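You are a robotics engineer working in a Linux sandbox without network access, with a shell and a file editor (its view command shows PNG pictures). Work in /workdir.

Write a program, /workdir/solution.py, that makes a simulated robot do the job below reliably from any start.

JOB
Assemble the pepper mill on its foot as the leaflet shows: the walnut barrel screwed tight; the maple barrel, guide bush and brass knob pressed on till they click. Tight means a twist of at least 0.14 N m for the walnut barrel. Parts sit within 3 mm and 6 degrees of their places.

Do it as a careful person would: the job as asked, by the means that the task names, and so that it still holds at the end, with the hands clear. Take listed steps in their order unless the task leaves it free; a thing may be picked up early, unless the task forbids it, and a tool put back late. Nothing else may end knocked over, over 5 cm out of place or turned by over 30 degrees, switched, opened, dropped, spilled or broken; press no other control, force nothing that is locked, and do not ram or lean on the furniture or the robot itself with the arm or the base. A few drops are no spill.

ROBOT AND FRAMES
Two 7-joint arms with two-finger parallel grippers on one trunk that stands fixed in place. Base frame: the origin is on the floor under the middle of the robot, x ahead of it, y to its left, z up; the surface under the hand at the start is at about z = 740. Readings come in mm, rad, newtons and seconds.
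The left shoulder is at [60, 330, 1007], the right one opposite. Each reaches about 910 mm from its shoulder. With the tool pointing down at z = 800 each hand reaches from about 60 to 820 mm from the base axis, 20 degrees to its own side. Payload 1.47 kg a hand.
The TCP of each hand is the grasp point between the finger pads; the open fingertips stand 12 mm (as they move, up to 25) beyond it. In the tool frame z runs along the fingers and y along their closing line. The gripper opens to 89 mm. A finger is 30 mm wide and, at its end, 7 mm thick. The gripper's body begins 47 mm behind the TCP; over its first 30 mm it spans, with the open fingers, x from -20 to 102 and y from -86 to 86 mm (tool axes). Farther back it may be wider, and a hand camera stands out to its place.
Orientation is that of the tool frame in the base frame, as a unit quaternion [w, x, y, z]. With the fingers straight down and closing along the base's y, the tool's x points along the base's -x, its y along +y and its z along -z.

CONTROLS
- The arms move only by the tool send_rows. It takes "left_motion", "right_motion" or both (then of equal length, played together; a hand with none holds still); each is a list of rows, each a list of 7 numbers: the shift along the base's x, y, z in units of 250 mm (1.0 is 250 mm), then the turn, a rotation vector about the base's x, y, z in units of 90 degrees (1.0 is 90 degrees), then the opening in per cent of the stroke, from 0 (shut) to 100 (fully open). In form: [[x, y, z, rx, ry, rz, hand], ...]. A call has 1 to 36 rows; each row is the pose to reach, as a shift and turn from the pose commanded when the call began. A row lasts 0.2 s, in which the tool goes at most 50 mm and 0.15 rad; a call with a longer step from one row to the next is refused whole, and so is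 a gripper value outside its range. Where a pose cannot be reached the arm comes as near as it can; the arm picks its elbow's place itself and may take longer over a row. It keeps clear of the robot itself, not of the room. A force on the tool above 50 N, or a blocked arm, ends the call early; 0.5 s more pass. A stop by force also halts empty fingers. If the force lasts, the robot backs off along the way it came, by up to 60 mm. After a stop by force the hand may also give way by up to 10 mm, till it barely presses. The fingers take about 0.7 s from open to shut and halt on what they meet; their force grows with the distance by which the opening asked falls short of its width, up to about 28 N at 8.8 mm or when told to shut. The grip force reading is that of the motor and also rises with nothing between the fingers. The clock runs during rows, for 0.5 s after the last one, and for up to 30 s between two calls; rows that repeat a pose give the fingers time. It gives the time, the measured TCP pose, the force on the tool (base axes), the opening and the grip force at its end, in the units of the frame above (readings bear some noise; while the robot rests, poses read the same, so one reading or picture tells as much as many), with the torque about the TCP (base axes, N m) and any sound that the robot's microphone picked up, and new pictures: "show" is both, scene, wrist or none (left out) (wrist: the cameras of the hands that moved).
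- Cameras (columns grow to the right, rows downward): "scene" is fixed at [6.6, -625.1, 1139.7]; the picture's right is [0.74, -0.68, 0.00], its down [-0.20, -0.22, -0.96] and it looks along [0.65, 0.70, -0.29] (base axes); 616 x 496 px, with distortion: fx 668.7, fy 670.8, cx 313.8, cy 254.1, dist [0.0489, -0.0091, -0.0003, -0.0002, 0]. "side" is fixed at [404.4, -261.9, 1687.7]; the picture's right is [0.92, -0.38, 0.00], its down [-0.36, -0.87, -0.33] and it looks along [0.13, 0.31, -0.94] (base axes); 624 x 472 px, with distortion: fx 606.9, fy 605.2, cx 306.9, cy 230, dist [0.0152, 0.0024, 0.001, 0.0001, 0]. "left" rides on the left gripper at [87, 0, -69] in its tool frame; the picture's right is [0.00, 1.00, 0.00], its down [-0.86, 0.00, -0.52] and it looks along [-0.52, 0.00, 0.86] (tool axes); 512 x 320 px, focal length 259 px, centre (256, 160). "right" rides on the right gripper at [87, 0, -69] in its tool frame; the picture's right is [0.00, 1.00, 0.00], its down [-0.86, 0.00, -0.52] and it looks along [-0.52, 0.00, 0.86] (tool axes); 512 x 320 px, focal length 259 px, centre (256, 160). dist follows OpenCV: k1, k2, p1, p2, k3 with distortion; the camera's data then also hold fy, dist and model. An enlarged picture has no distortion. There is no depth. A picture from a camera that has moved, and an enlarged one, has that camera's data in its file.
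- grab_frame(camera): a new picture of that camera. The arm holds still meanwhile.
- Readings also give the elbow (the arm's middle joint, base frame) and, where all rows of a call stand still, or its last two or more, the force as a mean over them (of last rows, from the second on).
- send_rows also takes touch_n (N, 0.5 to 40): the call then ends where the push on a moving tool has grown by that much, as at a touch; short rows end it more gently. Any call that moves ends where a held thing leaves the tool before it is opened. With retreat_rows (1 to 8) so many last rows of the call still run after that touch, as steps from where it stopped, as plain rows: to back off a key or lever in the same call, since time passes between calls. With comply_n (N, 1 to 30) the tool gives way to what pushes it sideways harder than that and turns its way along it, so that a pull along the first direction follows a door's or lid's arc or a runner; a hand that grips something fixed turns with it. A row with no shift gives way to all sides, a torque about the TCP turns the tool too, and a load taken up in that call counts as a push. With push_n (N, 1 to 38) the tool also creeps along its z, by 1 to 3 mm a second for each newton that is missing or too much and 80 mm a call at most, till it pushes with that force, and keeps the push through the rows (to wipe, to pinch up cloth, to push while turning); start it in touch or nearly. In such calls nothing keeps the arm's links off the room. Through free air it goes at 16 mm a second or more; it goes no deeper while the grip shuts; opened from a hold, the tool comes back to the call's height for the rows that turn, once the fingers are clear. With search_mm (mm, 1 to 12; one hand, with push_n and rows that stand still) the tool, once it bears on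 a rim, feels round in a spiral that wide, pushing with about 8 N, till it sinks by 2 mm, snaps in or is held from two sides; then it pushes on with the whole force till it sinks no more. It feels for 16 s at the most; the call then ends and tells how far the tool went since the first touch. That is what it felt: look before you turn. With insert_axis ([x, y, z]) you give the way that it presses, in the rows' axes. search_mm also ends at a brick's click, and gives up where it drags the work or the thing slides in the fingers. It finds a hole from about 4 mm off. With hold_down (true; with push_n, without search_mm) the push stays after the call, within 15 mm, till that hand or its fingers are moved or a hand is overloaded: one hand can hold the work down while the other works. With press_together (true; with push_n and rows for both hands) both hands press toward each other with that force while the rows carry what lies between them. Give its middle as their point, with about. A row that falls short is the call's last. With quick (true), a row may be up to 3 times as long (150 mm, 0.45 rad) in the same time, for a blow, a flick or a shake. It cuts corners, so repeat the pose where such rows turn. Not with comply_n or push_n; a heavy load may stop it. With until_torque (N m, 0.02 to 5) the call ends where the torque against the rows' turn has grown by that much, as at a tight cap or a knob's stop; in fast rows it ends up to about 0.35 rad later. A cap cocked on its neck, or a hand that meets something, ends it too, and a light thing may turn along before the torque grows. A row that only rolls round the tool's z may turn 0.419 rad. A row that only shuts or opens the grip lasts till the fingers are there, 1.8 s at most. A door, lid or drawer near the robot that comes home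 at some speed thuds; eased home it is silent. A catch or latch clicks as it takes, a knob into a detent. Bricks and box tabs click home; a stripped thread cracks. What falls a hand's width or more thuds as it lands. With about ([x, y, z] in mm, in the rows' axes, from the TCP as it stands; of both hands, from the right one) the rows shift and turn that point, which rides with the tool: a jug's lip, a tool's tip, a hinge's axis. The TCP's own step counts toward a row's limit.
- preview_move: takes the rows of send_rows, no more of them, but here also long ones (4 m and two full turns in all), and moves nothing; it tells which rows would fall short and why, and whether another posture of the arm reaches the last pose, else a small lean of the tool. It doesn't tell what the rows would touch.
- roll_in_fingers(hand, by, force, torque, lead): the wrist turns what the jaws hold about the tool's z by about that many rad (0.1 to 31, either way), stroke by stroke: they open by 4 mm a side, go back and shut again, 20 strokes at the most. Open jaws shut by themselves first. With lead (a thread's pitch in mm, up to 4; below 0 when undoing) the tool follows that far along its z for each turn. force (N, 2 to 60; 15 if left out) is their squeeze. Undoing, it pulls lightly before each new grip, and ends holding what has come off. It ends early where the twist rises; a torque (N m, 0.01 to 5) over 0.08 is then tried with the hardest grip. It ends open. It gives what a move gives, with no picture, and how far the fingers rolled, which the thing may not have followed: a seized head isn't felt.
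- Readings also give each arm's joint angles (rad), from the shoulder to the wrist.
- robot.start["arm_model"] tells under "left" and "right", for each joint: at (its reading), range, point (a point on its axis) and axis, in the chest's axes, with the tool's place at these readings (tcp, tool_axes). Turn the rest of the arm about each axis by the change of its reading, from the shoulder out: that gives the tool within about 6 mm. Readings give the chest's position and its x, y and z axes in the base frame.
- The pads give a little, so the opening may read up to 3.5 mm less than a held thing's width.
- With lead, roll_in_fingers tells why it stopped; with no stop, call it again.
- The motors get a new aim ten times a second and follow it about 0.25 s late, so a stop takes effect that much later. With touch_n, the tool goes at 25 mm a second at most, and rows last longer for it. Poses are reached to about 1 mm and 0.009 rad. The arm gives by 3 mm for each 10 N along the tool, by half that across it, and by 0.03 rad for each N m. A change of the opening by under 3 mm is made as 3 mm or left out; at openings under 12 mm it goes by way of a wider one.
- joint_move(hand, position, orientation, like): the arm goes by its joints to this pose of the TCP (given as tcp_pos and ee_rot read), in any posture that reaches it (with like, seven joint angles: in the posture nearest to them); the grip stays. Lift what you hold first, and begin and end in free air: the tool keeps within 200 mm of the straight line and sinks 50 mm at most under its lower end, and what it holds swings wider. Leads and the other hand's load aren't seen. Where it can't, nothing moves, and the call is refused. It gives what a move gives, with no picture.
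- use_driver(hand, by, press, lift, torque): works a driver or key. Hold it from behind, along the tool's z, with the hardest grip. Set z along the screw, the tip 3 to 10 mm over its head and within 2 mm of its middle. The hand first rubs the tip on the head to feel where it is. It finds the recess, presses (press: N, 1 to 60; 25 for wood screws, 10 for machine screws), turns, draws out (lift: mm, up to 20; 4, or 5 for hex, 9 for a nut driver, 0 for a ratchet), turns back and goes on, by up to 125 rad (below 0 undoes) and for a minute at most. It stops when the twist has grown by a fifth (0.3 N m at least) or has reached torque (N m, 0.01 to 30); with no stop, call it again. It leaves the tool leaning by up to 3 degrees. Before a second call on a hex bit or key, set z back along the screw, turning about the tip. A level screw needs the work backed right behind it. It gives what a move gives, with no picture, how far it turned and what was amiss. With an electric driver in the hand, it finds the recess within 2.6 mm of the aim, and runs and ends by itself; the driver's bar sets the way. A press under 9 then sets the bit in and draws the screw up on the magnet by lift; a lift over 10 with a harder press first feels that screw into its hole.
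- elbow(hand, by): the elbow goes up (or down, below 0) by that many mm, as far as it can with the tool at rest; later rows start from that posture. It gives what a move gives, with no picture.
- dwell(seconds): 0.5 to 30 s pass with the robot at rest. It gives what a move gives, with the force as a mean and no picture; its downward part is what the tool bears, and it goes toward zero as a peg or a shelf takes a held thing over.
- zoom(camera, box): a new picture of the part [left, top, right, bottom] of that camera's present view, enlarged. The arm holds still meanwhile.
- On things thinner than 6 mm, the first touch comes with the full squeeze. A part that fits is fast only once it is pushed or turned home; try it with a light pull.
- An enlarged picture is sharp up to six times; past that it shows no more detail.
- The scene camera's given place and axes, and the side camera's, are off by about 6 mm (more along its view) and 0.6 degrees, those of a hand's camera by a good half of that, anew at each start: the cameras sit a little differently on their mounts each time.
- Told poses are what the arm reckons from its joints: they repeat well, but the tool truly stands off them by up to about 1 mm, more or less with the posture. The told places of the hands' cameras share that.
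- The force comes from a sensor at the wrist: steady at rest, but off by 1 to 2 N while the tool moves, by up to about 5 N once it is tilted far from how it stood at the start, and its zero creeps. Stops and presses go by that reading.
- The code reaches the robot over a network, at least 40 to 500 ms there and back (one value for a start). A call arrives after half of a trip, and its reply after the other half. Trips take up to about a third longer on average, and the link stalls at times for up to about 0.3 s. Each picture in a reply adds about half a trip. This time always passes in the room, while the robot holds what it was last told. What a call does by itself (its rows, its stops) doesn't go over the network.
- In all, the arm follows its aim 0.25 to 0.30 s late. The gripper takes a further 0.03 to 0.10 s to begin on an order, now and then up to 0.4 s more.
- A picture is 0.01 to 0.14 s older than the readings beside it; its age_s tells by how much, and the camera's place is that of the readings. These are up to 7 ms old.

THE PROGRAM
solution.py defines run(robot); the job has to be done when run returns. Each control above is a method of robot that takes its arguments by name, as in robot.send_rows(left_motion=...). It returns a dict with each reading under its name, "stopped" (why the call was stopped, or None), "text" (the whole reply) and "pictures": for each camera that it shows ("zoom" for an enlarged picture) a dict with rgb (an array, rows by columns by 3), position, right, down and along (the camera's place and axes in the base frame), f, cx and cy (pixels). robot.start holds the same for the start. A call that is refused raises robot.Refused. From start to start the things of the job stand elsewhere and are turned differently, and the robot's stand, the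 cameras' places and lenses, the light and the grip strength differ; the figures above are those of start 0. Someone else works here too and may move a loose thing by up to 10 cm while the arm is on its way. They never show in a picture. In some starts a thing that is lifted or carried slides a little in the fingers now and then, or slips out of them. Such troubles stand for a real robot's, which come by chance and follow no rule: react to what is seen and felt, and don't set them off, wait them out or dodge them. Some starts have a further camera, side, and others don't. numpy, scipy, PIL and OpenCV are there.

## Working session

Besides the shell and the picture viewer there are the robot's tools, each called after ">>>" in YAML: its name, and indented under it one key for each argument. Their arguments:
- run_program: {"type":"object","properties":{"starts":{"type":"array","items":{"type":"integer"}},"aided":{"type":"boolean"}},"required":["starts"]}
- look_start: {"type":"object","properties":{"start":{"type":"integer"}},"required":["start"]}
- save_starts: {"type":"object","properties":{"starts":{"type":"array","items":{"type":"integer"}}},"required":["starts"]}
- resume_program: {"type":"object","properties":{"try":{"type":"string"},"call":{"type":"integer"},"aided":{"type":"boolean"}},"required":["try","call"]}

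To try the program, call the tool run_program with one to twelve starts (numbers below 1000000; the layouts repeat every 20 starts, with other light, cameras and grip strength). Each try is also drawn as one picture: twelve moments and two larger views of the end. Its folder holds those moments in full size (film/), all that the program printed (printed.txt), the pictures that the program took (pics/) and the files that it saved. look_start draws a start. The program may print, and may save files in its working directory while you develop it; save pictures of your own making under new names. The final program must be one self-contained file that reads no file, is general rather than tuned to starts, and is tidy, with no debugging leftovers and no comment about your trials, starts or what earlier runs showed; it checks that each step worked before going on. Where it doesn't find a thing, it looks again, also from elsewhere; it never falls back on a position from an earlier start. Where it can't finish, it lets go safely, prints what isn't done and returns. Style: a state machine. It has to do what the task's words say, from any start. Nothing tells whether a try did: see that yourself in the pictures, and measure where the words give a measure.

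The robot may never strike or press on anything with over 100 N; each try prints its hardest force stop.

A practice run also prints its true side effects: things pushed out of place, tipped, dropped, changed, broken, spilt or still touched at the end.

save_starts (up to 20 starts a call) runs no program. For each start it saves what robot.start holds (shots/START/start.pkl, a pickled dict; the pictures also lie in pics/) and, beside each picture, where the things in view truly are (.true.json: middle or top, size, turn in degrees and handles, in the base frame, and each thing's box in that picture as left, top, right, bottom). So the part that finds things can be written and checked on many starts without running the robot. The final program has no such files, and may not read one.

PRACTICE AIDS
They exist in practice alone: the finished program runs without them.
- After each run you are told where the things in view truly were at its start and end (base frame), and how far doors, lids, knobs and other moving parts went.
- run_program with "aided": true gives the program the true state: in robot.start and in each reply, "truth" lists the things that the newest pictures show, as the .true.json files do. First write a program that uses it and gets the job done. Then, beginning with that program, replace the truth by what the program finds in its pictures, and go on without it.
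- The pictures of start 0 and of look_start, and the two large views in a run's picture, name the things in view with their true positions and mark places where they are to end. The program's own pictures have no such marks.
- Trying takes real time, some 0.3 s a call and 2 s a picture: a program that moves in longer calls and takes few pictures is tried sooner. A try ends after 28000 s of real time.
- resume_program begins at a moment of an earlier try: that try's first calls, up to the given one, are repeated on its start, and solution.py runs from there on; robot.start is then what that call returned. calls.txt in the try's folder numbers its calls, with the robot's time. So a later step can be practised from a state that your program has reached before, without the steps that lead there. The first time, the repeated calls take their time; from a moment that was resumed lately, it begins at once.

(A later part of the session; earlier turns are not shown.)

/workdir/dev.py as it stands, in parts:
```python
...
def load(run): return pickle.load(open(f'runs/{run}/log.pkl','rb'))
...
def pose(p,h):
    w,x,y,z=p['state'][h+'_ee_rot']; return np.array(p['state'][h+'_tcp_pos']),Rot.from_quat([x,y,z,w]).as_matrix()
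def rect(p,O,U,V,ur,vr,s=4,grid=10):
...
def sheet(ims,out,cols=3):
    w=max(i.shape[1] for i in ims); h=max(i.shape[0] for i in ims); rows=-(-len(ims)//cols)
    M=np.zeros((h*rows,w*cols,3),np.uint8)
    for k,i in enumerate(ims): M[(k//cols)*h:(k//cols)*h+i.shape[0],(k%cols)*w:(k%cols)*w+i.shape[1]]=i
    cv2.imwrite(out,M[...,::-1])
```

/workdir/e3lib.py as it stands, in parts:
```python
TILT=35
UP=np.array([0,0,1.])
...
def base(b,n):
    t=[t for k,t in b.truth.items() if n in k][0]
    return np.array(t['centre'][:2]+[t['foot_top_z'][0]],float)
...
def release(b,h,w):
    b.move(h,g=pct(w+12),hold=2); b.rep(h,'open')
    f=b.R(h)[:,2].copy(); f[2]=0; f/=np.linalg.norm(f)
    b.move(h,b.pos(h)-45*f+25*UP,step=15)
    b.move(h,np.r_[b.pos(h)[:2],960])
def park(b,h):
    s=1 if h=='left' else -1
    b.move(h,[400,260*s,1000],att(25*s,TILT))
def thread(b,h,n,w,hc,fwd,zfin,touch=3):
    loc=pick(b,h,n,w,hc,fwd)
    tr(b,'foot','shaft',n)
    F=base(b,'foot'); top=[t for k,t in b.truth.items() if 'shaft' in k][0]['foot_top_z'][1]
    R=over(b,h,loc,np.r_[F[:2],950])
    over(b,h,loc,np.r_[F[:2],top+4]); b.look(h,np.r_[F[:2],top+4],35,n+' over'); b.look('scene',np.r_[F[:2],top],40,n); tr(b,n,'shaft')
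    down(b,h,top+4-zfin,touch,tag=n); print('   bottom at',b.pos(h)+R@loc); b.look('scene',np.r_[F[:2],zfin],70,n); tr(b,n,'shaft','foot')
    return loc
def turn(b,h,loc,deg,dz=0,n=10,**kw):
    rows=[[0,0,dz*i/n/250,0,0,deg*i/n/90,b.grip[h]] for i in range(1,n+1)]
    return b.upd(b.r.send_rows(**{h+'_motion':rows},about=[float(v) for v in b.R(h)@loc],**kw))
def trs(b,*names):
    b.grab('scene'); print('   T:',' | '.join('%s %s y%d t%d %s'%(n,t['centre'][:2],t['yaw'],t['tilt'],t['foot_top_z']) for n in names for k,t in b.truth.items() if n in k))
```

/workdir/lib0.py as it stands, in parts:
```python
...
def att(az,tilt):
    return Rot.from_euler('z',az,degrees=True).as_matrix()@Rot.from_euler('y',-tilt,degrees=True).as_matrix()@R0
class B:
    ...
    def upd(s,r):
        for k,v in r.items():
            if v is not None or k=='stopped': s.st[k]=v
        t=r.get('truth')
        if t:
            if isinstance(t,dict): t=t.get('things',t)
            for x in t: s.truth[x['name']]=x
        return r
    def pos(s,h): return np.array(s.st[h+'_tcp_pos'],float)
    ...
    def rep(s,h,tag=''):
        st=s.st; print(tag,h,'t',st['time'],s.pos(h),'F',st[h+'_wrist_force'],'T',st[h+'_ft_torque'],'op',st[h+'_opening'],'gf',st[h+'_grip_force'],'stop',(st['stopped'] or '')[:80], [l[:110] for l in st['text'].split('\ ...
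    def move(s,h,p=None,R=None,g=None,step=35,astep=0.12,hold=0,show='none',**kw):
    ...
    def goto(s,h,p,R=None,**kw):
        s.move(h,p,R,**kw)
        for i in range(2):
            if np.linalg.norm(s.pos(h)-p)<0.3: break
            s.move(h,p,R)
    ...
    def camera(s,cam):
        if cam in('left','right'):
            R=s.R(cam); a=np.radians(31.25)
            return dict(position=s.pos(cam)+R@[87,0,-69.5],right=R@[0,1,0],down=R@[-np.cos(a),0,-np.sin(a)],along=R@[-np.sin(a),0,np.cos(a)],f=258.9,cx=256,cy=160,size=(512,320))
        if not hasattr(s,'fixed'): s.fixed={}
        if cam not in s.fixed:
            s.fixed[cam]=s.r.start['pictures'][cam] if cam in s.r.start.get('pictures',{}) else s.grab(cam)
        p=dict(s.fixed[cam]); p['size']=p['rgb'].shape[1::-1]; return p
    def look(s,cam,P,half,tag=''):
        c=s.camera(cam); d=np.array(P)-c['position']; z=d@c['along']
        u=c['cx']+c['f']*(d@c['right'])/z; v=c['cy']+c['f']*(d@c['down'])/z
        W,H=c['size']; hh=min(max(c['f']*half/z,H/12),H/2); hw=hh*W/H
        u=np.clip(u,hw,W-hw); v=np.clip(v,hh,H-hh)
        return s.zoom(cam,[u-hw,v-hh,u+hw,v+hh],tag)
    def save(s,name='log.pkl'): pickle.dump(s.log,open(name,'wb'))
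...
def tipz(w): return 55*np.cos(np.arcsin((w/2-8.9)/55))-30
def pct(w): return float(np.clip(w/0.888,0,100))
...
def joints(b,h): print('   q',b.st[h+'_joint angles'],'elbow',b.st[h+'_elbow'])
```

View /workdir/tmp/a.png

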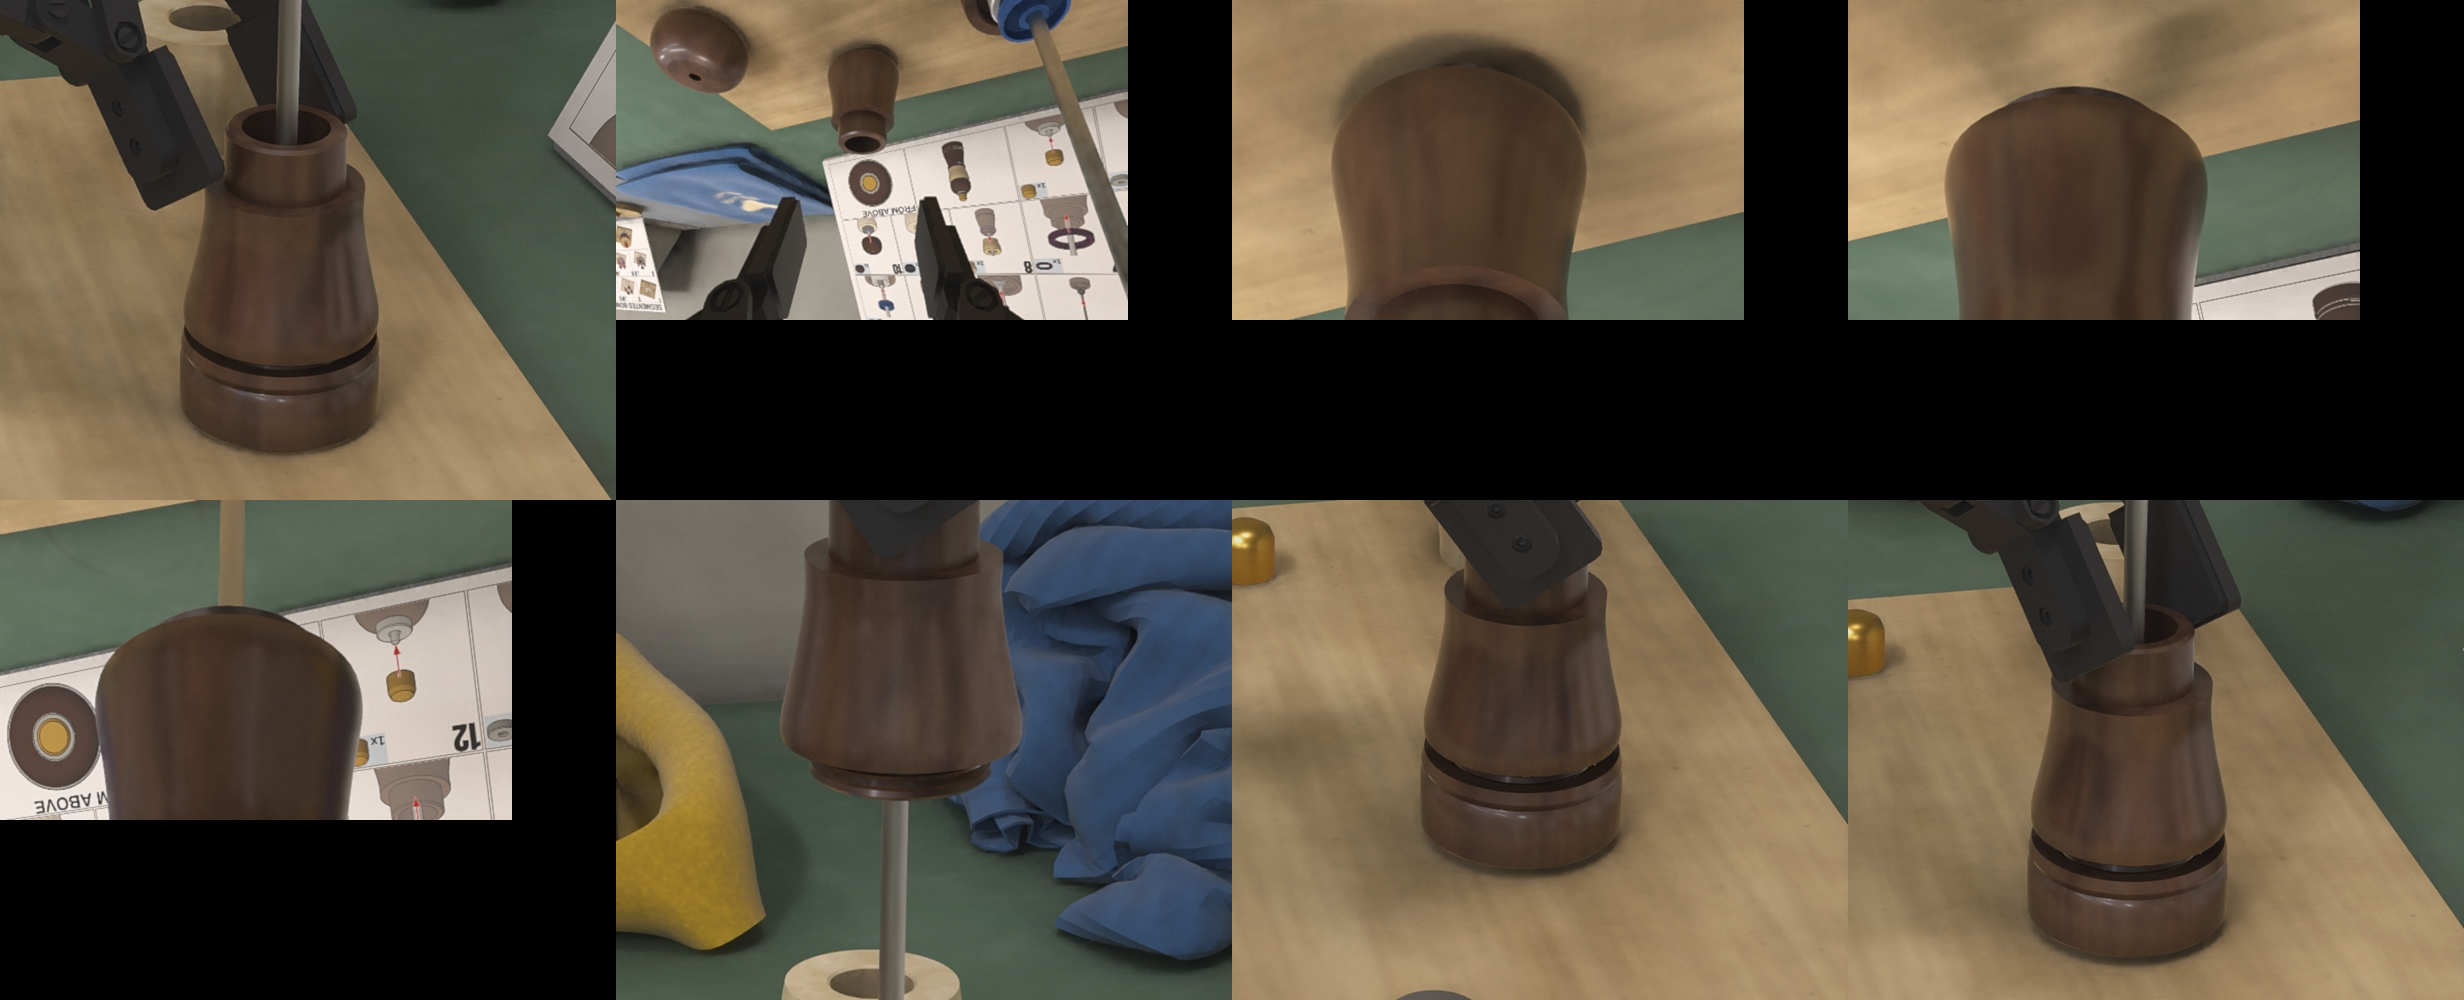

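```bash
cd /workdir; cat >> e3lib.py <<'EOF'
def quat(R):
    x,y,z,w=Rot.from_matrix(R).as_quat(); return [float(w),float(x),float(y),float(z)]
ST=pickle.load(open('/workdir/shots/1/start.pkl','rb')) if False else None
def jmove(b,h,P,R,seed):
    r=b.upd(b.r.joint_move(hand=h,position=[float(v) for v in P],orientation=quat(R),like=seed)); b.rep(h,'jm'); joints(b,h)
def grippose(P,az,tilt,w,hc,fwd):
    R=att(az,tilt); f=np.array([np.cos(np.radians(az)),np.sin(np.radians(az)),0])
    return P+hc*UP-fwd*f-R@[15,0,tipz(w)],R,f
EOF
cat > e6.py <<'EOF'
def run(robot):
    b=B(robot); b.camera('scene')
    try:
        h='right'; b.grip[h]=0
        b.move(h,b.pos(h)-2.5*UP); release(b,h,33); park(b,h)
        trs(b,'foot','walnut'); F=base(b,'foot')
        b.move(h,[450,-200,1000],att(-90,0),g=100); b.look('scene',b.pos(h)+60*UP,130,'front100'); 
        b.move(h,g=pct(33),hold=2); b.look('scene',b.pos(h)+60*UP,130,'front33')
        T,R,f=grippose(F,-90,42,57,1.5,14)
        b.move('left',g=pct(75))
        jmove(b,'left',T-70*f+200*UP,R,[0.3,0.7,-0.2,1.5,0.6,0.8,1.6])
        b.goto('left',T-60*f+60*UP,R); b.goto('left',T-40*f+10*UP,R,step=10);  b.goto('left',T,R,step=5); b.rep('left'); joints(b,'left')
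        b.move('left',g=0,hold=2); b.rep('left','shut'); trs(b,'foot','walnut'); F=base(b,'foot')
        T,R,f=grippose(F,125,35,33,76,9)
        jmove(b,h,T-70*f+120*UP,R,[0.3,0.8,0.2,1.4,0.6,0.9,1.4])
        b.move(h,g=pct(45))
        b.goto(h,T-50*f+20*UP,R); b.goto(h,T,R,step=5); b.rep(h); joints(b,h)
        loc=b.R(h).T@(F+85*UP-b.pos(h))
        b.look('scene',F+80*UP,130,'two'); b.look('side',F+80*UP,130,'two')
        for k in range(12):
            b.move(h,g=0,hold=2); b.rep(h,'shut')
            turn(b,h,loc,-70,-0.49,16,until_torque=0.15); b.rep(h,'turn'); b.rep('left'); st=b.st['stopped']; trs(b,'walnut','foot')
            if k==0: joints(b,h); b.look('scene',F+80*UP,130,'two'); b.look('side',F+80*UP,130,'two')
            if st: break
            b.move(h,g=pct(45),hold=2); b.rep(h,'open')
            turn(b,h,loc,70,0,11)
        b.look('scene',F+40*UP,70,'walnut')
    finally: b.save()
EOF
cat lib0.py e3lib.py e6.py > solution.py
```

```text
(no output)
```

>>> resume_program:
  try: "007_start1"
  call: 181
  aided: true

```text
start 1: the program ran to its end; ended at 337 s after 91 calls; force stops 0; side effects: mill foot is still touched; mill lower is still touched; picture: runs/009_start1/film.png
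truly, at the start (base frame, mm): mill foot middle [560.0, 5.0, 766.0], turned -90.0 degrees; grinder shaft middle [610.0, 100.0, 830.0], turned -90.0 degrees; coil spring middle [435.0, 95.0, 761.0], turned -90.0 degrees; ring burr middle [435.0, 185.0, 765.0], turned -90.0 degrees; blue spring seat middle [525.0, 105.0, 758.0], turned -90.0 degrees; purple band middle [435.0, -95.0, 758.0], turned -90.0 degrees; domed mill head middle [540.0, -190.0, 771.0], turned -90.0 degrees; steel collar middle [515.0, -100.0, 758.0], turned -90.0 degrees; walnut barrel middle [605.0, -100.0, 788.0], turned -90.0 degrees; maple barrel middle [605.0, 190.0, 775.0], turned -90.0 degrees; guide bush middle [435.0, -185.0, 762.0], turned -90.0 degrees; brass knob middle [515.0, 190.0, 763.0], turned -90.0 degrees; assembly board middle [520.0, 5.0, 747.0], turned -90.0 degrees; yellow cloth middle [545.0, 460.0, 762.0], its own corners [[488.0, 520.0, 741.0], [439.0, 419.0, 744.0], [624.0, 459.0, 741.0], [588.0, 572.0, 741.0]], 24% lying open; leaflet middle [844.0, -21.0, 873.0], turned -84.0 degrees
truly, at the end (base frame, mm): mill foot middle [563.0, 3.0, 766.0], turned -138.0 degrees; grinder shaft middle [563.0, 4.0, 839.0], turned -144.0 degrees; purple band middle [435.0, -95.0, 758.0], turned -90.0 degrees; domed mill head middle [540.0, -190.0, 771.0], turned -90.0 degrees; steel collar middle [515.0, -100.0, 758.0], turned -90.0 degrees; walnut barrel middle [563.0, 4.0, 804.0], turned -115.0 degrees; maple barrel middle [605.0, 190.0, 775.0], turned -90.0 degrees; guide bush middle [435.0, -185.0, 762.0], turned -90.0 degrees; brass knob middle [515.0, 190.0, 763.0], turned -90.0 degrees; assembly board middle [520.0, 5.0, 747.0], turned -90.0 degrees; leaflet middle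 [844.0, -21.0, 873.0], turned -84.0 degrees; yellow cloth middle [545.0, 460.0, 762.0], its own corners [[488.0, 520.0, 741.0], [439.0, 419.0, 744.0], [624.0, 459.0, 741.0], [588.0, 572.0, 741.0]], 24% lying open
rn right t 297.5 [556.2  -6.7 855. ] F [-0.5, 0.4, 0.2] T [-0.05, -0.14, -0.04] op 33.1 gf 27.7 stop  []
 left t 297.5 [562.4  19.8 781.9] F [0.0, -0.9, 0.7] T [0.09, 0.07, -0.04] op 56.8 gf 27.7 stop  []
   T: walnut [563.0, 3.0] y102 t0 [771.0, 840.0] | foot [563.0, 3.0] y-138 t0 [754.0, 778.0]
open right t 299.2 [556.3  -6.5 855.1] F [-0.8, 0.1, 0.1] T [-0.01, -0.11, -0.05] op 45.3 gf 0.1 stop  []
shut right t 303.6 [569.6  -6.6 855.5] F [-0.2, 0.7, 0.2] T [-0.07, -0.17, 0.0] op 33.6 gf 27.8 stop  []
turn right t 307.5 [556.4  -6.5 854.9] F [-1.8, 0.2, 0.0] T [-0.05, -0.13, -0.05] op 33.6 gf 28.1 stop  []
 left t 307.5 [562.8  20.1 781.9] F [0.9, -0.2, 0.1] T [0.1, 0.03, 0.02] op 56.8 gf 27.8 stop  []
   T: walnut [563.0, 3.0] y32 t0 [770.0, 839.0] | foot [563.0, 3.0] y-138 t0 [754.0, 778.0]
open right t 309.2 [556.4  -6.4 854.9] F [-0.8, 0.5, 0.0] T [-0.07, -0.1, -0.08] op 45.5 gf 0.0 stop  []
shut right t 313.8 [569.4  -6.2 854.6] F [-0.3, 0.6, 0.4] T [-0.11, -0.08, 0.0] op 34.0 gf 28.0 stop  []
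turn right t 317.9 [556.5  -6.5 854.1] F [-1.0, 0.5, -0.1] T [0.01, -0.14, -0.03] op 34.0 gf 27.5 stop  []
 left t 317.9 [562.6  19.8 781.9] F [-0.5, -0.5, 1.0] T [0.1, 0.04, 0.0] op 56.8 gf 27.2 stop  []
   T: walnut [563.0, 3.0] y-38 t0 [770.0, 839.0] | foot [563.0, 3.0] y-138 t0 [754.0, 778.0]
open right t 319.6 [556.4  -6.5 854.1] F [-0.9, -0.1, -0.1] T [0.02, -0.12, -0.06] op 44.9 gf 0.0 stop  []
shut right t 324.5 [569.3  -6.2 854.4] F [-0.5, 0.6, 0.1] T [-0.05, -0.08, -0.01] op 33.1 gf 27.6 stop  []
turn right t 328.4 [556.6  -6.5 854. ] F [-1.2, 0.2, 0.0] T [-0.07, -0.2, 0.03] op 33.1 gf 27.8 stop  []
 left t 328.4 [562.6  20.  781.9] F [0.2, -0.3, 0.1] T [0.03, 0.08, -0.11] op 56.8 gf 27.5 stop  []
   T: walnut [563.0, 3.0] y-107 t0 [769.0, 838.0] | foot [563.0, 3.0] y-138 t0 [754.0, 778.0]
open right t 330.1 [556.6  -6.5 854. ] F [-0.7, 0.2, 0.1] T [-0.02, -0.1, -0.06] op 45.3 gf 0.1 stop  []
shut right t 334.8 [569.5  -6.  853.7] F [-0.7, 0.7, 0.4] T [-0.11, -0.09, 0.01] op 33.6 gf 27.9 stop  []
turn right t 336.8 [567.4  -7.6 853.3] F [-0.9, 0.3, 0.3] T [-0.07, -0.06, -0.21] op 32.9 gf 28.1 stop stopped in row 4 (right hand): the torque grew by the amount asked; the commande []
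 left t 336.8 [562.7  20.1 781.9] F [-0.7, -0.4, 0.5] T [0.07, -0.06, 0.23] op 56.8 gf 28.1 stop stopped in row 4 (right hand): the torque grew by the amount asked; the commande []
   T: walnut [563.0, 3.0] y-115 t0 [769.0, 838.0] | foot [563.0, 3.0] y-138 t0 [754.0, 778.0]
```

```bash
cd /workdir; head -24 runs/009_start1/printed.txt | cut -c1-160; python3 - <<'EOF'
from dev import *
L=load('009_start1')
ims=[q['rgb'] for q in L if q['tag'] in('two','walnut')]
for q in L:
    if q['tag'].startswith('front'):
        t,R=pose(q,'right'); ims.append(rect(q,t,R[:,1],-R[:,2],(-100,100),(-40,140),2.7,10))
sheet(ims[:1]+ims[1:4]+ims[5:],'tmp/a.png',3)
EOF
```

```text
open right t 188.2 [559.    8.7 859.7] F [0.4, -0.9, -0.2] T [0.09, 0.05, 0.02] op 44.4 gf 0.1 stop  []
   T: foot [563.0, 3.0] y-138 t0 [754.0, 778.0] | walnut [563.0, 3.0] y-128 t0 [774.0, 843.0]
jm left t 204.3 [563.5  90.1 981.3] F [-0.9, -1.0, 0.2] T [0.15, -0.11, 0.08] op 74.8 gf 0.1 stop  []
   q [0.688, 0.211, -0.529, 1.913, 0.951, 1.124, 1.278] elbow [159.1, 283.0, 1284.0]
 left t 215.8 [562.6  20.  781.8] F [-0.7, -0.8, 0.0] T [0.1, -0.08, 0.07] op 74.8 gf 0.0 stop  []
   q [0.677, 0.623, -0.353, 1.895, 1.351, 0.888, 0.942] elbow [235.9, 212.1, 1216.0]
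shut left t 217.5 [562.7  20.1 781.8] F [-0.5, -0.7, 0.1] T [0.1, -0.05, 0.06] op 56.8 gf 27.9 stop  []
   T: foot [563.0, 3.0] y-138 t0 [754.0, 778.0] | walnut [563.0, 3.0] y-128 t0 [774.0, 843.0]
jm right t 221.4 [609.7 -62.8 978.2] F [-0.5, 0.8, 0.6] T [-0.13, -0.1, 0.0] op 32.9 gf 0.0 stop  []
   q [-0.14, 0.754, 0.639, 1.148, 0.175, 1.497, 1.326] elbow [293.0, -331.0, 1191.9]
 right t 230.2 [569.6  -6.1 858.3] F [-0.5, 0.7, 0.3] T [-0.11, -0.08, -0.01] op 44.9 gf 0.1 stop  []
   q [-0.082, 0.764, 0.614, 1.494, 0.206, 1.117, 1.281] elbow [295.0, -318.9, 1189.1]
shut right t 232.6 [569.4  -5.9 858.4] F [-0.4, 0.6, 0.4] T [-0.07, -0.08, 0.0] op 33.1 gf 27.4 stop  []
turn right t 236.4 [556.5  -6.1 858. ] F [-1.6, -0.6, -0.2] T [-0.06, -0.19, -0.06] op 33.1 gf 27.8 stop  []
 left t 236.4 [562.6  20.2 781.8] F [-0.4, -0.4, 0.2] T [0.1, -0.04, 0.08] op 56.8 gf 27.4 stop  []
   T: walnut [563.0, 4.0] y162 t0 [774.0, 843.0] | foot [563.0, 4.0] y-138 t0 [754.0, 778.0]
   q [0.094, 0.367, 0.524, 2.183, 0.658, 0.091, 2.084] elbow [204.1, -290.0, 1263.8]
open right t 238.6 [556.6  -5.9 858.2] F [-0.7, 0.2, -0.3] T [0.0, -0.12, -0.05] op 45.3 gf 0.2 stop  []
shut right t 243.2 [569.8  -5.7 858. ] F [-1.4, 0.2, 0.8] T [-0.08, -0.11, -0.01] op 33.6 gf 28.3 stop  []
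turn right t 247.1 [556.4  -6.7 857.5] F [-1.5, 0.7, 0.1] T [-0.03, -0.08, -0.04] op 33.6 gf 27.4 stop  []
 left t 247.1 [562.6  19.8 781.8] F [0.1, -1.3, -0.2] T [0.05, -0.06, 0.05] op 56.8 gf 28.0 stop  []
   T: walnut [563.0, 3.0] y92 t0 [773.0, 842.0] | foot [563.0, 3.0] y-138 t0 [754.0, 778.0]
open right t 248.8 [556.4  -6.6 858.4] F [-0.8, 0.3, 0.0] T [-0.02, -0.11, -0.07] op 45.5 gf 0.0 stop  []
shut right t 253.2 [569.7  -6.  858. ] F [-0.8, 0.4, 0.8] T [-0.08, -0.12, -0.01] op 34.0 gf 27.7 stop  []
```

View /workdir/tmp/a.png

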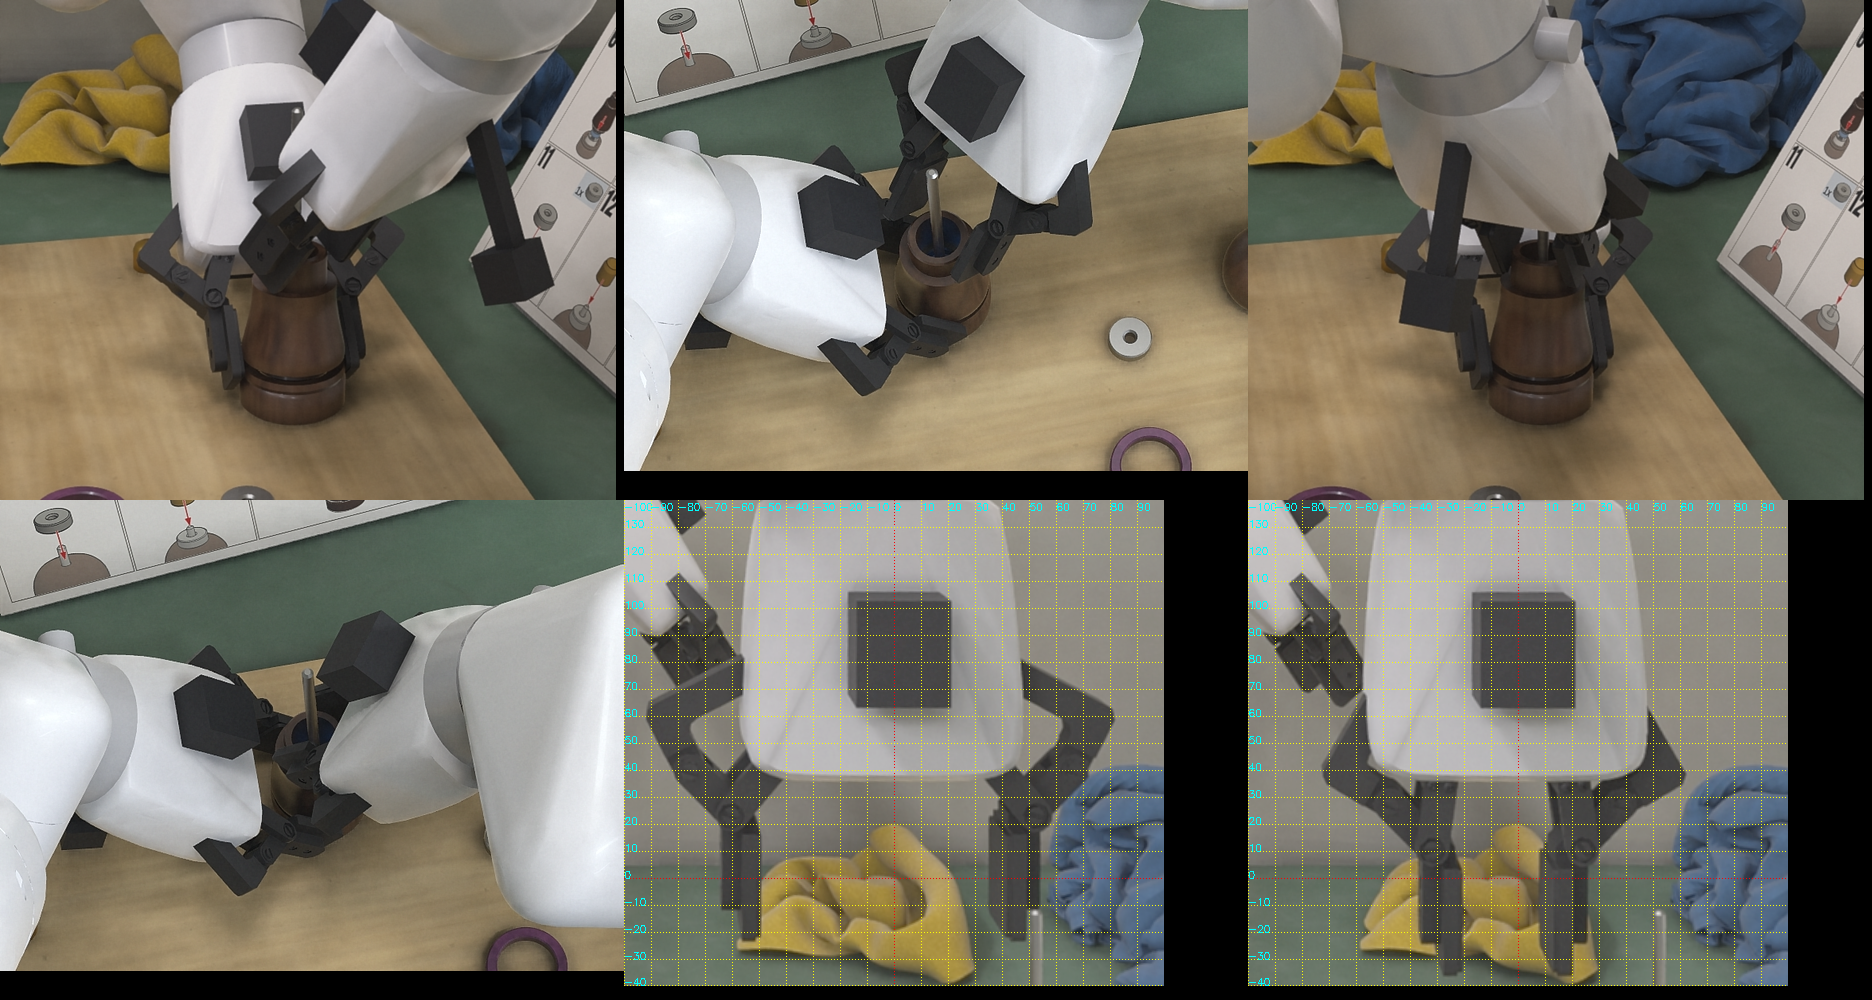

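```bash
cd /workdir; tail -1 runs/009_start1/calls.txt; cat > e7.py <<'EOF'
def azim(h,P,off=-55):
    s=1 if h=='left' else -1
    return np.degrees(np.arctan2(P[1]-330*s,P[0]-60))+s*off
def park(b,h):
    s=1 if h=='left' else -1
    b.move(h,[480,230*s,1000],att(-70*s,TILT))
def press(b,h,n,top=36):
    for i in range(30):
        b.move(h,b.pos(h)-0.8*UP,hold=2); b.rep(h,'press %d'%i)
        if b.st[h+'_wrist_force'][2]>top: break
    trs(b,n,'foot')
    b.move(h,b.pos(h)+0.2*b.st[h+'_wrist_force'][2]*UP,hold=2); b.rep(h,'relax')
def run(robot):
    b=B(robot); b.camera('scene')
    try:
        b.grip={'left':0,'right':0}
        release(b,'right',33); park(b,'right'); release(b,'left',57); park(b,'left'); trs(b,'foot','walnut')
        F=base(b,'foot')
        h='right'
        thread(b,h,'band',47,1,1.5,822); release(b,h,47); trs(b,'band','foot'); b.look('scene',F+80*UP,70,'band'); park(b,h)
        h='left'
        thread(b,h,'maple',53,26,6,828); press(b,h,'maple'); release(b,h,53); trs(b,'maple','foot'); b.look('scene',F+100*UP,70,'maple'); park(b,h)
        h='right'
        thread(b,h,'bush',32,7.5,3,862); press(b,h,'bush'); release(b,h,32); trs(b,'bush','foot'); b.look('scene',F+120*UP,70,'bush')
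        thread(b,h,'head',55,6,8,868); release(b,h,55); trs(b,'head','foot'); b.look('scene',F+130*UP,70,'head')
        thread(b,h,'collar',26,1,1.5,900); release(b,h,26); trs(b,'collar','foot'); b.look('scene',F+150*UP,70,'collar'); park(b,h)
        h='left'
        thread(b,h,'knob',20,3,4,908); press(b,h,'knob'); release(b,h,20); trs(b,'knob','foot'); b.look('scene',F+150*UP,70,'knob'); park(b,h)
        b.look('scene',F+90*UP,110,'all')
    finally: b.save()
EOF
cat lib0.py e3lib.py e7.py > solution.py
```

```text
272 337.1 s zoom
```

>>> resume_program:
  try: "009_start1"
  call: 272
  aided: true

```text
start 1: the program ran to its end; ended at 684 s after 329 calls; force stops 0; side effects: none; picture: runs/010_start1/film.png
truly, at the start (base frame, mm): mill foot middle [560.0, 5.0, 766.0], turned -90.0 degrees; grinder shaft middle [610.0, 100.0, 830.0], turned -90.0 degrees; coil spring middle [435.0, 95.0, 761.0], turned -90.0 degrees; ring burr middle [435.0, 185.0, 765.0], turned -90.0 degrees; blue spring seat middle [525.0, 105.0, 758.0], turned -90.0 degrees; purple band middle [435.0, -95.0, 758.0], turned -90.0 degrees; domed mill head middle [540.0, -190.0, 771.0], turned -90.0 degrees; steel collar middle [515.0, -100.0, 758.0], turned -90.0 degrees; walnut barrel middle [605.0, -100.0, 788.0], turned -90.0 degrees; maple barrel middle [605.0, 190.0, 775.0], turned -90.0 degrees; guide bush middle [435.0, -185.0, 762.0], turned -90.0 degrees; brass knob middle [515.0, 190.0, 763.0], turned -90.0 degrees; assembly board middle [520.0, 5.0, 747.0], turned -90.0 degrees; yellow cloth middle [545.0, 460.0, 762.0], its own corners [[488.0, 520.0, 741.0], [439.0, 419.0, 744.0], [624.0, 459.0, 741.0], [588.0, 572.0, 741.0]], 24% lying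 open; leaflet middle [844.0, -21.0, 873.0], turned -84.0 degrees
truly, at the end (base frame, mm): mill foot middle [569.0, 1.0, 766.0], turned -138.0 degrees; grinder shaft middle [569.0, 1.0, 839.0], turned -145.0 degrees; purple band middle [569.0, 1.0, 825.0], turned -86.0 degrees; domed mill head middle [570.0, 1.0, 889.0], turned -74.0 degrees; steel collar middle [570.0, 1.0, 910.0], turned -85.0 degrees; walnut barrel middle [569.0, 1.0, 804.0], turned -115.0 degrees; maple barrel middle [569.0, 1.0, 850.0], turned -105.0 degrees; brass knob middle [429.0, 228.0, 763.0], turned -78.0 degrees; yellow cloth middle [545.0, 460.0, 762.0], its own corners [[488.0, 520.0, 741.0], [439.0, 419.0, 744.0], [624.0, 459.0, 741.0], [588.0, 572.0, 741.0]], 24% lying open; assembly board middle [521.0, 5.0, 747.0], turned -90.0 degrees; leaflet middle [844.0, -21.0, 873.0], turned -84.0 degrees
] T [0.01, -0.01, 0.01] op 0.0 gf 22.1 stop  []
press 11 left t 651.4 [567.8  10.1 945.2] F [-1.1, 1.4, 11.3] T [-0.01, 0.02, -0.01] op 0.0 gf 22.6 stop  []
press 12 left t 652.7 [567.8  10.6 945.1] F [-1.3, 1.1, 12.5] T [0.0, 0.01, -0.01] op 0.0 gf 21.8 stop  []
press 13 left t 654.0 [567.9  10.7 944.9] F [-1.4, 1.0, 13.5] T [0.0, 0.02, -0.01] op 0.0 gf 21.8 stop  []
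press 14 left t 655.3 [567.9  10.7 944.9] F [-1.4, 1.1, 13.5] T [-0.02, 0.0, 0.0] op 0.0 gf 22.6 stop  []
press 15 left t 656.6 [568.4  10.2 944.9] F [-1.7, 1.1, 15.0] T [0.03, 0.03, -0.02] op 0.0 gf 21.8 stop  []
press 16 left t 657.9 [568.4  10.4 944.8] F [-1.9, 1.2, 16.1] T [0.01, 0.03, -0.01] op 0.0 gf 22.3 stop  []
press 17 left t 659.2 [568.6  10.4 944.7] F [-2.0, 1.2, 17.4] T [0.0, 0.04, -0.01] op 0.0 gf 22.2 stop  []
press 18 left t 660.5 [568.7  10.4 944.7] F [-1.9, 1.1, 17.3] T [0.0, 0.04, -0.02] op 0.0 gf 22.1 stop  []
press 19 left t 661.7 [569.   10.4 944.5] F [-2.1, 1.3, 18.5] T [-0.02, 0.04, -0.02] op 0.0 gf 21.9 stop  []
press 20 left t 663.0 [568.8  10.1 944.4] F [-1.8, 1.8, 19.8] T [-0.02, 0.04, -0.01] op 0.0 gf 22.0 stop  []
press 21 left t 664.3 [569.5   9.9 944.4] F [-2.2, 1.6, 20.7] T [-0.06, 0.07, -0.03] op 0.0 gf 22.3 stop  []
press 22 left t 665.6 [569.5   9.9 944.3] F [-2.2, 1.6, 20.7] T [-0.05, 0.06, -0.03] op 0.0 gf 21.8 stop  []
press 23 left t 666.9 [569.6  10.1 944.2] F [-2.3, 1.6, 22.0] T [-0.05, 0.05, -0.02] op 0.0 gf 22.3 stop  []
press 24 left t 668.2 [569.9  10.1 944. ] F [-2.3, 1.8, 23.1] T [-0.08, 0.07, -0.03] op 0.0 gf 22.3 stop  []
press 25 left t 669.5 [569.9  10.2 944. ] F [-2.3, 1.8, 22.9] T [-0.09, 0.06, -0.03] op 0.0 gf 22.1 stop  []
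press 26 left t 670.8 [569.8   9.9 943.9] F [-2.1, 2.4, 24.5] T [-0.09, 0.04, -0.02] op 0.0 gf 21.4 stop  []
press 27 left t 672.0 [569.9  10.3 943.4] F [-2.3, 2.1, 25.2] T [-0.1, 0.04, -0.02] op 0.0 gf 22.0 stop  []
press 28 left t 673.3 [570.1  10.  943.4] F [-2.2, 2.5, 25.5] T [-0.12, 0.04, -0.02] op 0.0 gf 21.9 stop  []
press 29 left t 674.6 [570.4  10.3 943. ] F [-2.5, 2.5, 26.1] T [-0.15, 0.04, -0.02] op 0.0 gf 22.2 stop  []
   T: knob [429.0, 228.0] y-78 t0 [754.0, 773.0] | foot [569.0, 1.0] y-138 t0 [754.0, 778.0]
relax left t 676.1 [569.9  10.4 943. ] F [-1.4, 2.2, 20.7] T [-0.1, -0.01, 0.01] op 0.0 gf 22.0 stop  []
open left t 678.8 [569.4  10.6 943.5] F [-0.3, -0.1, 0.2] T [0.05, -0.05, 0.03] op 32.0 gf 0.0 stop  []
   T: knob [429.0, 228.0] y-78 t0 [754.0, 773.0] | foot [569.0, 1.0] y-138 t0 [754.0, 778.0]
```

```bash
cd /workdir; grep -v "TRUTH grinder\|TRUTH mill foot" runs/010_start1/printed.txt | sed -E 's/ (right|left) t [0-9.]+//; s/ T \[[^]]*\]//; s/ gf [0-9.]+//; s/stopped in row.*was/TOUCH/; s/ stop  \[\]//' | cut -c1-130 | awk '/^press/{n++; if ($0 ~ /\[.[a-z]/ || n%3==0) print; next} {print}' | head -120
```

```text
open [567.4  -7.8 853.6] F [-0.6, 0.8, 0.2] op 45.3
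open [562.5  20.2 781.7] F [-0.4, -0.6, -0.2] op 68.8
   T: foot [563.0, 4.0] y-138 t0 [754.0, 778.0] | walnut [563.0, 4.0] y-116 t0 [769.0, 838.0]
band at [435.4 -97.5 783.1] F [-0.9, 0.8, -0.3] op 67.2
band shut [435.5 -97.5 783.2] F [-0.7, 0.6, -0.4] op 46.7
   loc [14.87  0.44 25.26]
   TRUTH purple band [435.0, -95.0, 787.0] yaw -90.0 tilt 0 [783.0, 791.0] {}
   TRUTH purple band [435.0, -96.0, 954.0] yaw -90.0 tilt 0 [950.0, 958.0] {}
   TRUTH purple band [563.0, 4.0, 929.0] yaw -88.0 tilt 1 [925.0, 934.0] {}
band down [563.4   2.1 865.2] F [-0.7, 0.9, 0.0] op 46.7 stop TOUCH  []
   bottom at [563.01   4.42 835.98]
   TRUTH purple band [564.0, 4.0, 841.0] yaw -88.0 tilt 2 [836.0, 846.0] {}
open [563.6   2.2 865.7] F [-0.7, 0.7, -0.1] op 58.9
   T: band [563.0, 4.0] y-86 t10 [827.0, 846.0] | foot [563.0, 4.0] y-138 t0 [754.0, 778.0]
maple at [603.4 196.6 806.7] F [-0.4, -0.5, 0.3] op 72.9
maple shut [603.5 196.3 806.7] F [-0.5, -0.4, 0.2] op 52.0
   loc [24.81 -0.95 46.93]
   TRUTH maple barrel [606.0, 190.0, 805.0] yaw -89.0 tilt 0 [784.0, 827.0] {}
   TRUTH maple barrel [606.0, 191.0, 971.0] yaw -89.0 tilt 1 [950.0, 993.0] {}
   TRUTH maple barrel [565.0, 4.0, 946.0] yaw -108.0 tilt 0 [925.0, 968.0] {}
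maple down [564.   10.5 889.7] F [-0.2, -0.8, 0.5] op 52.0 stop TOUCH a []
   bottom at [563.29   3.87 837.02]
   TRUTH maple barrel [565.0, 4.0, 858.0] yaw -108.0 tilt 0 [837.0, 879.0] {}
press 2 [564.1  10.5 889.6] F [-0.9, -0.6, 4.1] op 52.0
press 5 [564.3  10.4 889.6] F [-1.9, 0.0, 7.1] op 52.0
press 8 [564.2  10.3 888. ] F [-1.0, -1.1, 7.4] op 52.0
press 11 [565.   10.5 886.5] F [-1.2, -0.7, 9.1] op 51.5
press 14 [565.   10.  884.8] F [-1.8, -1.2, 10.3] op 51.5
press 17 [565.2  10.4 883.8] F [-0.9, -0.5, 11.5] op 51.5
press 20 [565.1  10.  881.6] F [-0.9, -0.6, 11.9] op 51.5
press 23 [565.3  10.1 881.4] F [-2.7, -0.6, 16.2] op 51.5
press 25 [565.8   9.9 880.9] F [-3.1, 0.2, 17.3] op 51.3 stop  ['heard: snap']
press 26 [565.9  10.  880.9] F [-3.4, -0.4, 17.8] op 51.3
press 29 [566.3   9.4 878.9] F [-4.4, 0.3, 19.9] op 51.3
   T: maple [566.0, 2.0] y-104 t3 [828.0, 874.0] | foot [564.0, 3.0] y-137 t0 [754.0, 778.0]
relax [565.8   9.6 878.8] F [-1.4, -1.3, 13.1] op 51.3
open [565.4  10.1 879.1] F [0.0, -0.5, 0.3] op 65.1
   T: maple [565.0, 3.0] y-104 t3 [828.0, 874.0] | foot [564.0, 3.0] y-137 t0 [754.0, 778.0]
bush at [ 434.2 -189.6  789.2] F [-0.8, 1.1, -0.3] op 51.5
bush shut [ 434.1 -189.6  789.2] F [-0.8, 1.0, -0.2] op 30.8
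   loc [16.45 -0.13 31.47]
   TRUTH guide bush [435.0, -185.0, 793.0] yaw -90.0 tilt 0 [785.0, 801.0] {}
   TRUTH guide bush [435.0, -185.0, 959.0] yaw -90.0 tilt 0 [951.0, 967.0] {}
   TRUTH guide bush [564.0, 2.0, 934.0] yaw -78.0 tilt 1 [926.0, 942.0] {}
bush down [563.9  -1.8 906.3] F [-0.9, 0.9, -0.2] op 30.8 stop TOUCH  []
   bottom at [564.15   2.77 871.09]
   TRUTH guide bush [564.0, 2.0, 880.0] yaw -78.0 tilt 1 [871.0, 888.0] {}
press 2 [563.8  -1.9 905.3] F [-0.4, 1.1, 0.6] op 30.8
press 5 [563.8  -1.9 902. ] F [-0.4, 1.3, -0.2] op 30.8
press 8 [564.1  -1.7 901.3] F [-0.6, 1.1, 2.4] op 30.8
press 11 [564.4  -1.1 901. ] F [-0.9, 0.8, 6.5] op 30.8
press 14 [564.3  -1.  900.8] F [-1.1, 0.9, 10.0] op 30.8
press 17 [564.6  -0.8 900.7] F [-2.5, 0.1, 13.3] op 30.8
press 20 [564.9  -0.5 900.6] F [-3.9, -0.8, 16.7] op 30.8
press 23 [565.2  -0.4 900.6] F [-3.5, -0.4, 19.1] op 30.8
press 26 [565.7  -0.1 900.5] F [-4.6, -1.2, 24.2] op 30.8
press 29 [566.2   0.2 900.4] F [-5.6, -2.1, 27.3] op 30.8
   T: bush [566.0, 5.0] y-77 t0 [865.0, 881.0] | foot [566.0, 4.0] y-137 t0 [754.0, 778.0]
relax [566.    0.1 900.5] F [-3.1, -0.4, 19.3] op 30.8
open [565.8  -0.3 900.7] F [-0.7, 1.1, -0.1] op 43.9
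   T: bush [566.0, 4.0] y-78 t0 [866.0, 882.0] | foot [566.0, 4.0] y-138 t0 [754.0, 778.0]
head at [ 538.3 -196.9  786.5] F [-1.0, 0.7, 0.1] op 75.2
head shut [ 537.8 -197.1  786.3] F [-0.9, 1.2, 0.1] op 53.6
   loc [12.55  0.21 30.68]
   TRUTH domed mill head [540.0, -190.0, 801.0] yaw -90.0 tilt 0 [784.0, 818.0] {}
   TRUTH domed mill head [540.0, -189.0, 967.0] yaw -90.0 tilt 0 [950.0, 984.0] {}
   TRUTH domed mill head [566.0, 5.0, 942.0] yaw -73.0 tilt 1 [925.0, 960.0] {}
head down [566.6  -3.1 904.1] F [-1.0, 0.8, 0.9] op 53.6 stop TOUCH  []
   bottom at [566.6    4.22 871.77]
   TRUTH domed mill head [566.0, 5.0, 889.0] yaw -73.0 tilt 1 [872.0, 906.0] {}
open [566.6  -3.2 904.2] F [-1.0, 1.1, 0.3] op 67.6
   T: head [566.0, 4.0] y-73 t0 [872.0, 906.0] | foot [566.0, 4.0] y-138 t0 [754.0, 778.0]
collar at [ 514.7 -103.1  784.4] F [-0.8, 1.3, 0.2] op 46.5
collar shut [ 514.6 -103.1  784.3] F [-1.1, 1.1, 0.2] op 25.5
   loc [14.79  0.14 26.63]
   TRUTH steel collar [515.0, -100.0, 788.0] yaw -90.0 tilt 0 [784.0, 792.0] {}
   TRUTH steel collar [514.0, -101.0, 954.0] yaw -90.0 tilt 0 [950.0, 958.0] {}
   TRUTH steel collar [566.0, 5.0, 930.0] yaw -83.0 tilt 0 [926.0, 934.0] {}
collar down [566.9   0.8 936.5] F [-1.0, 1.4, 0.8] op 25.5 stop TOUCH a []
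   bottom at [566.85   3.97 906.2 ]
   TRUTH steel collar [567.0, 4.0, 910.0] yaw -84.0 tilt 1 [906.0, 914.0] {}
open [566.    1.1 936.6] F [-0.8, 1.6, 0.0] op 38.4
   T: collar [567.0, 4.0] y-84 t0 [906.0, 914.0] | foot [566.0, 4.0] y-138 t0 [754.0, 778.0]
knob at [513.4 196.8 786.3] F [-0.1, -0.4, 0.4] op 40.0
knob shut [513.3 196.4 786.2] F [-0.2, -0.3, 0.5] op 0.0
   loc [13.09 -0.05 30.15]
   TRUTH brass knob [429.0, 228.0, 763.0] yaw -78.0 tilt 0 [754.0, 773.0] {}
   TRUTH brass knob [429.0, 228.0, 763.0] yaw -78.0 tilt 0 [754.0, 773.0] {}
   TRUTH brass knob [429.0, 228.0, 763.0] yaw -78.0 tilt 0 [754.0, 773.0] {}
knob down [567.4  10.9 946.5] F [-0.5, -0.1, 0.7] op 0.0 stop TOUCH as []
   bottom at [567.6    4.33 914.29]
   TRUTH brass knob [429.0, 228.0, 763.0] yaw -78.0 tilt 0 [754.0, 773.0] {}
press 2 [566.4  10.8 946.1] F [-0.2, 0.1, 3.6] op 0.0
press 5 [566.8  10.5 945.9] F [-0.4, 0.6, 6.3] op 0.0
press 8 [567.2  10.8 945.2] F [-0.8, 0.7, 8.7] op 0.0
press 11 [567.8  10.1 945.2] F [-1.1, 1.4, 11.3] op 0.0
press 14 [567.9  10.7 944.9] F [-1.4, 1.1, 13.5] op 0.0
press 17 [568.6  10.4 944.7] F [-2.0, 1.2, 17.4] op 0.0
press 20 [568.8  10.1 944.4] F [-1.8, 1.8, 19.8] op 0.0
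press 23 [569.6  10.1 944.2] F [-2.3, 1.6, 22.0] op 0.0
press 26 [569.8   9.9 943.9] F [-2.1, 2.4, 24.5] op 0.0
press 29 [570.4  10.3 943. ] F [-2.5, 2.5, 26.1] op 0.0
   T: knob [429.0, 228.0] y-78 t0 [754.0, 773.0] | foot [569.0, 1.0] y-138 t0 [754.0, 778.0]
relax [569.9  10.4 943. ] F [-1.4, 2.2, 20.7] op 0.0
open [569.4  10.6 943.5] F [-0.3, -0.1, 0.2] op 32.0
   T: knob [429.0, 228.0] y-78 t0 [754.0, 773.0] | foot [569.0, 1.0] y-138 t0 [754.0, 778.0]
```

```bash
cd /workdir; grep -n heard runs/0*/printed.txt | cut -c1-200; python3 - <<'EOF'
from dev import *
L=load('010_start1')
ims=[q['rgb'][:,120:496] for q in L if q['cam']=='scene' and q['tag']]
print([q['tag'] for q in L if q['cam']=='scene' and q['tag']])
ims=[ims[i] for i in (1,2,4,5,7,8,10,11,14,18)]
sheet(ims,'tmp/a.png',5)
EOF
```

```text
runs/010_start1/printed.txt:59:press 25 left t 451.5 [565.8   9.9 880.9] F [-3.1, 0.2, 17.3] T [-0.02, 0.05, -0.05] op 51.3 gf 25.8 stop  ['heard: snap']
['band', 'band', 'band', 'maple', 'maple', 'maple', 'bush', 'bush', 'bush', 'head', 'head', 'head', 'collar', 'collar', 'collar', 'knob', 'knob', 'knob', 'all']
```

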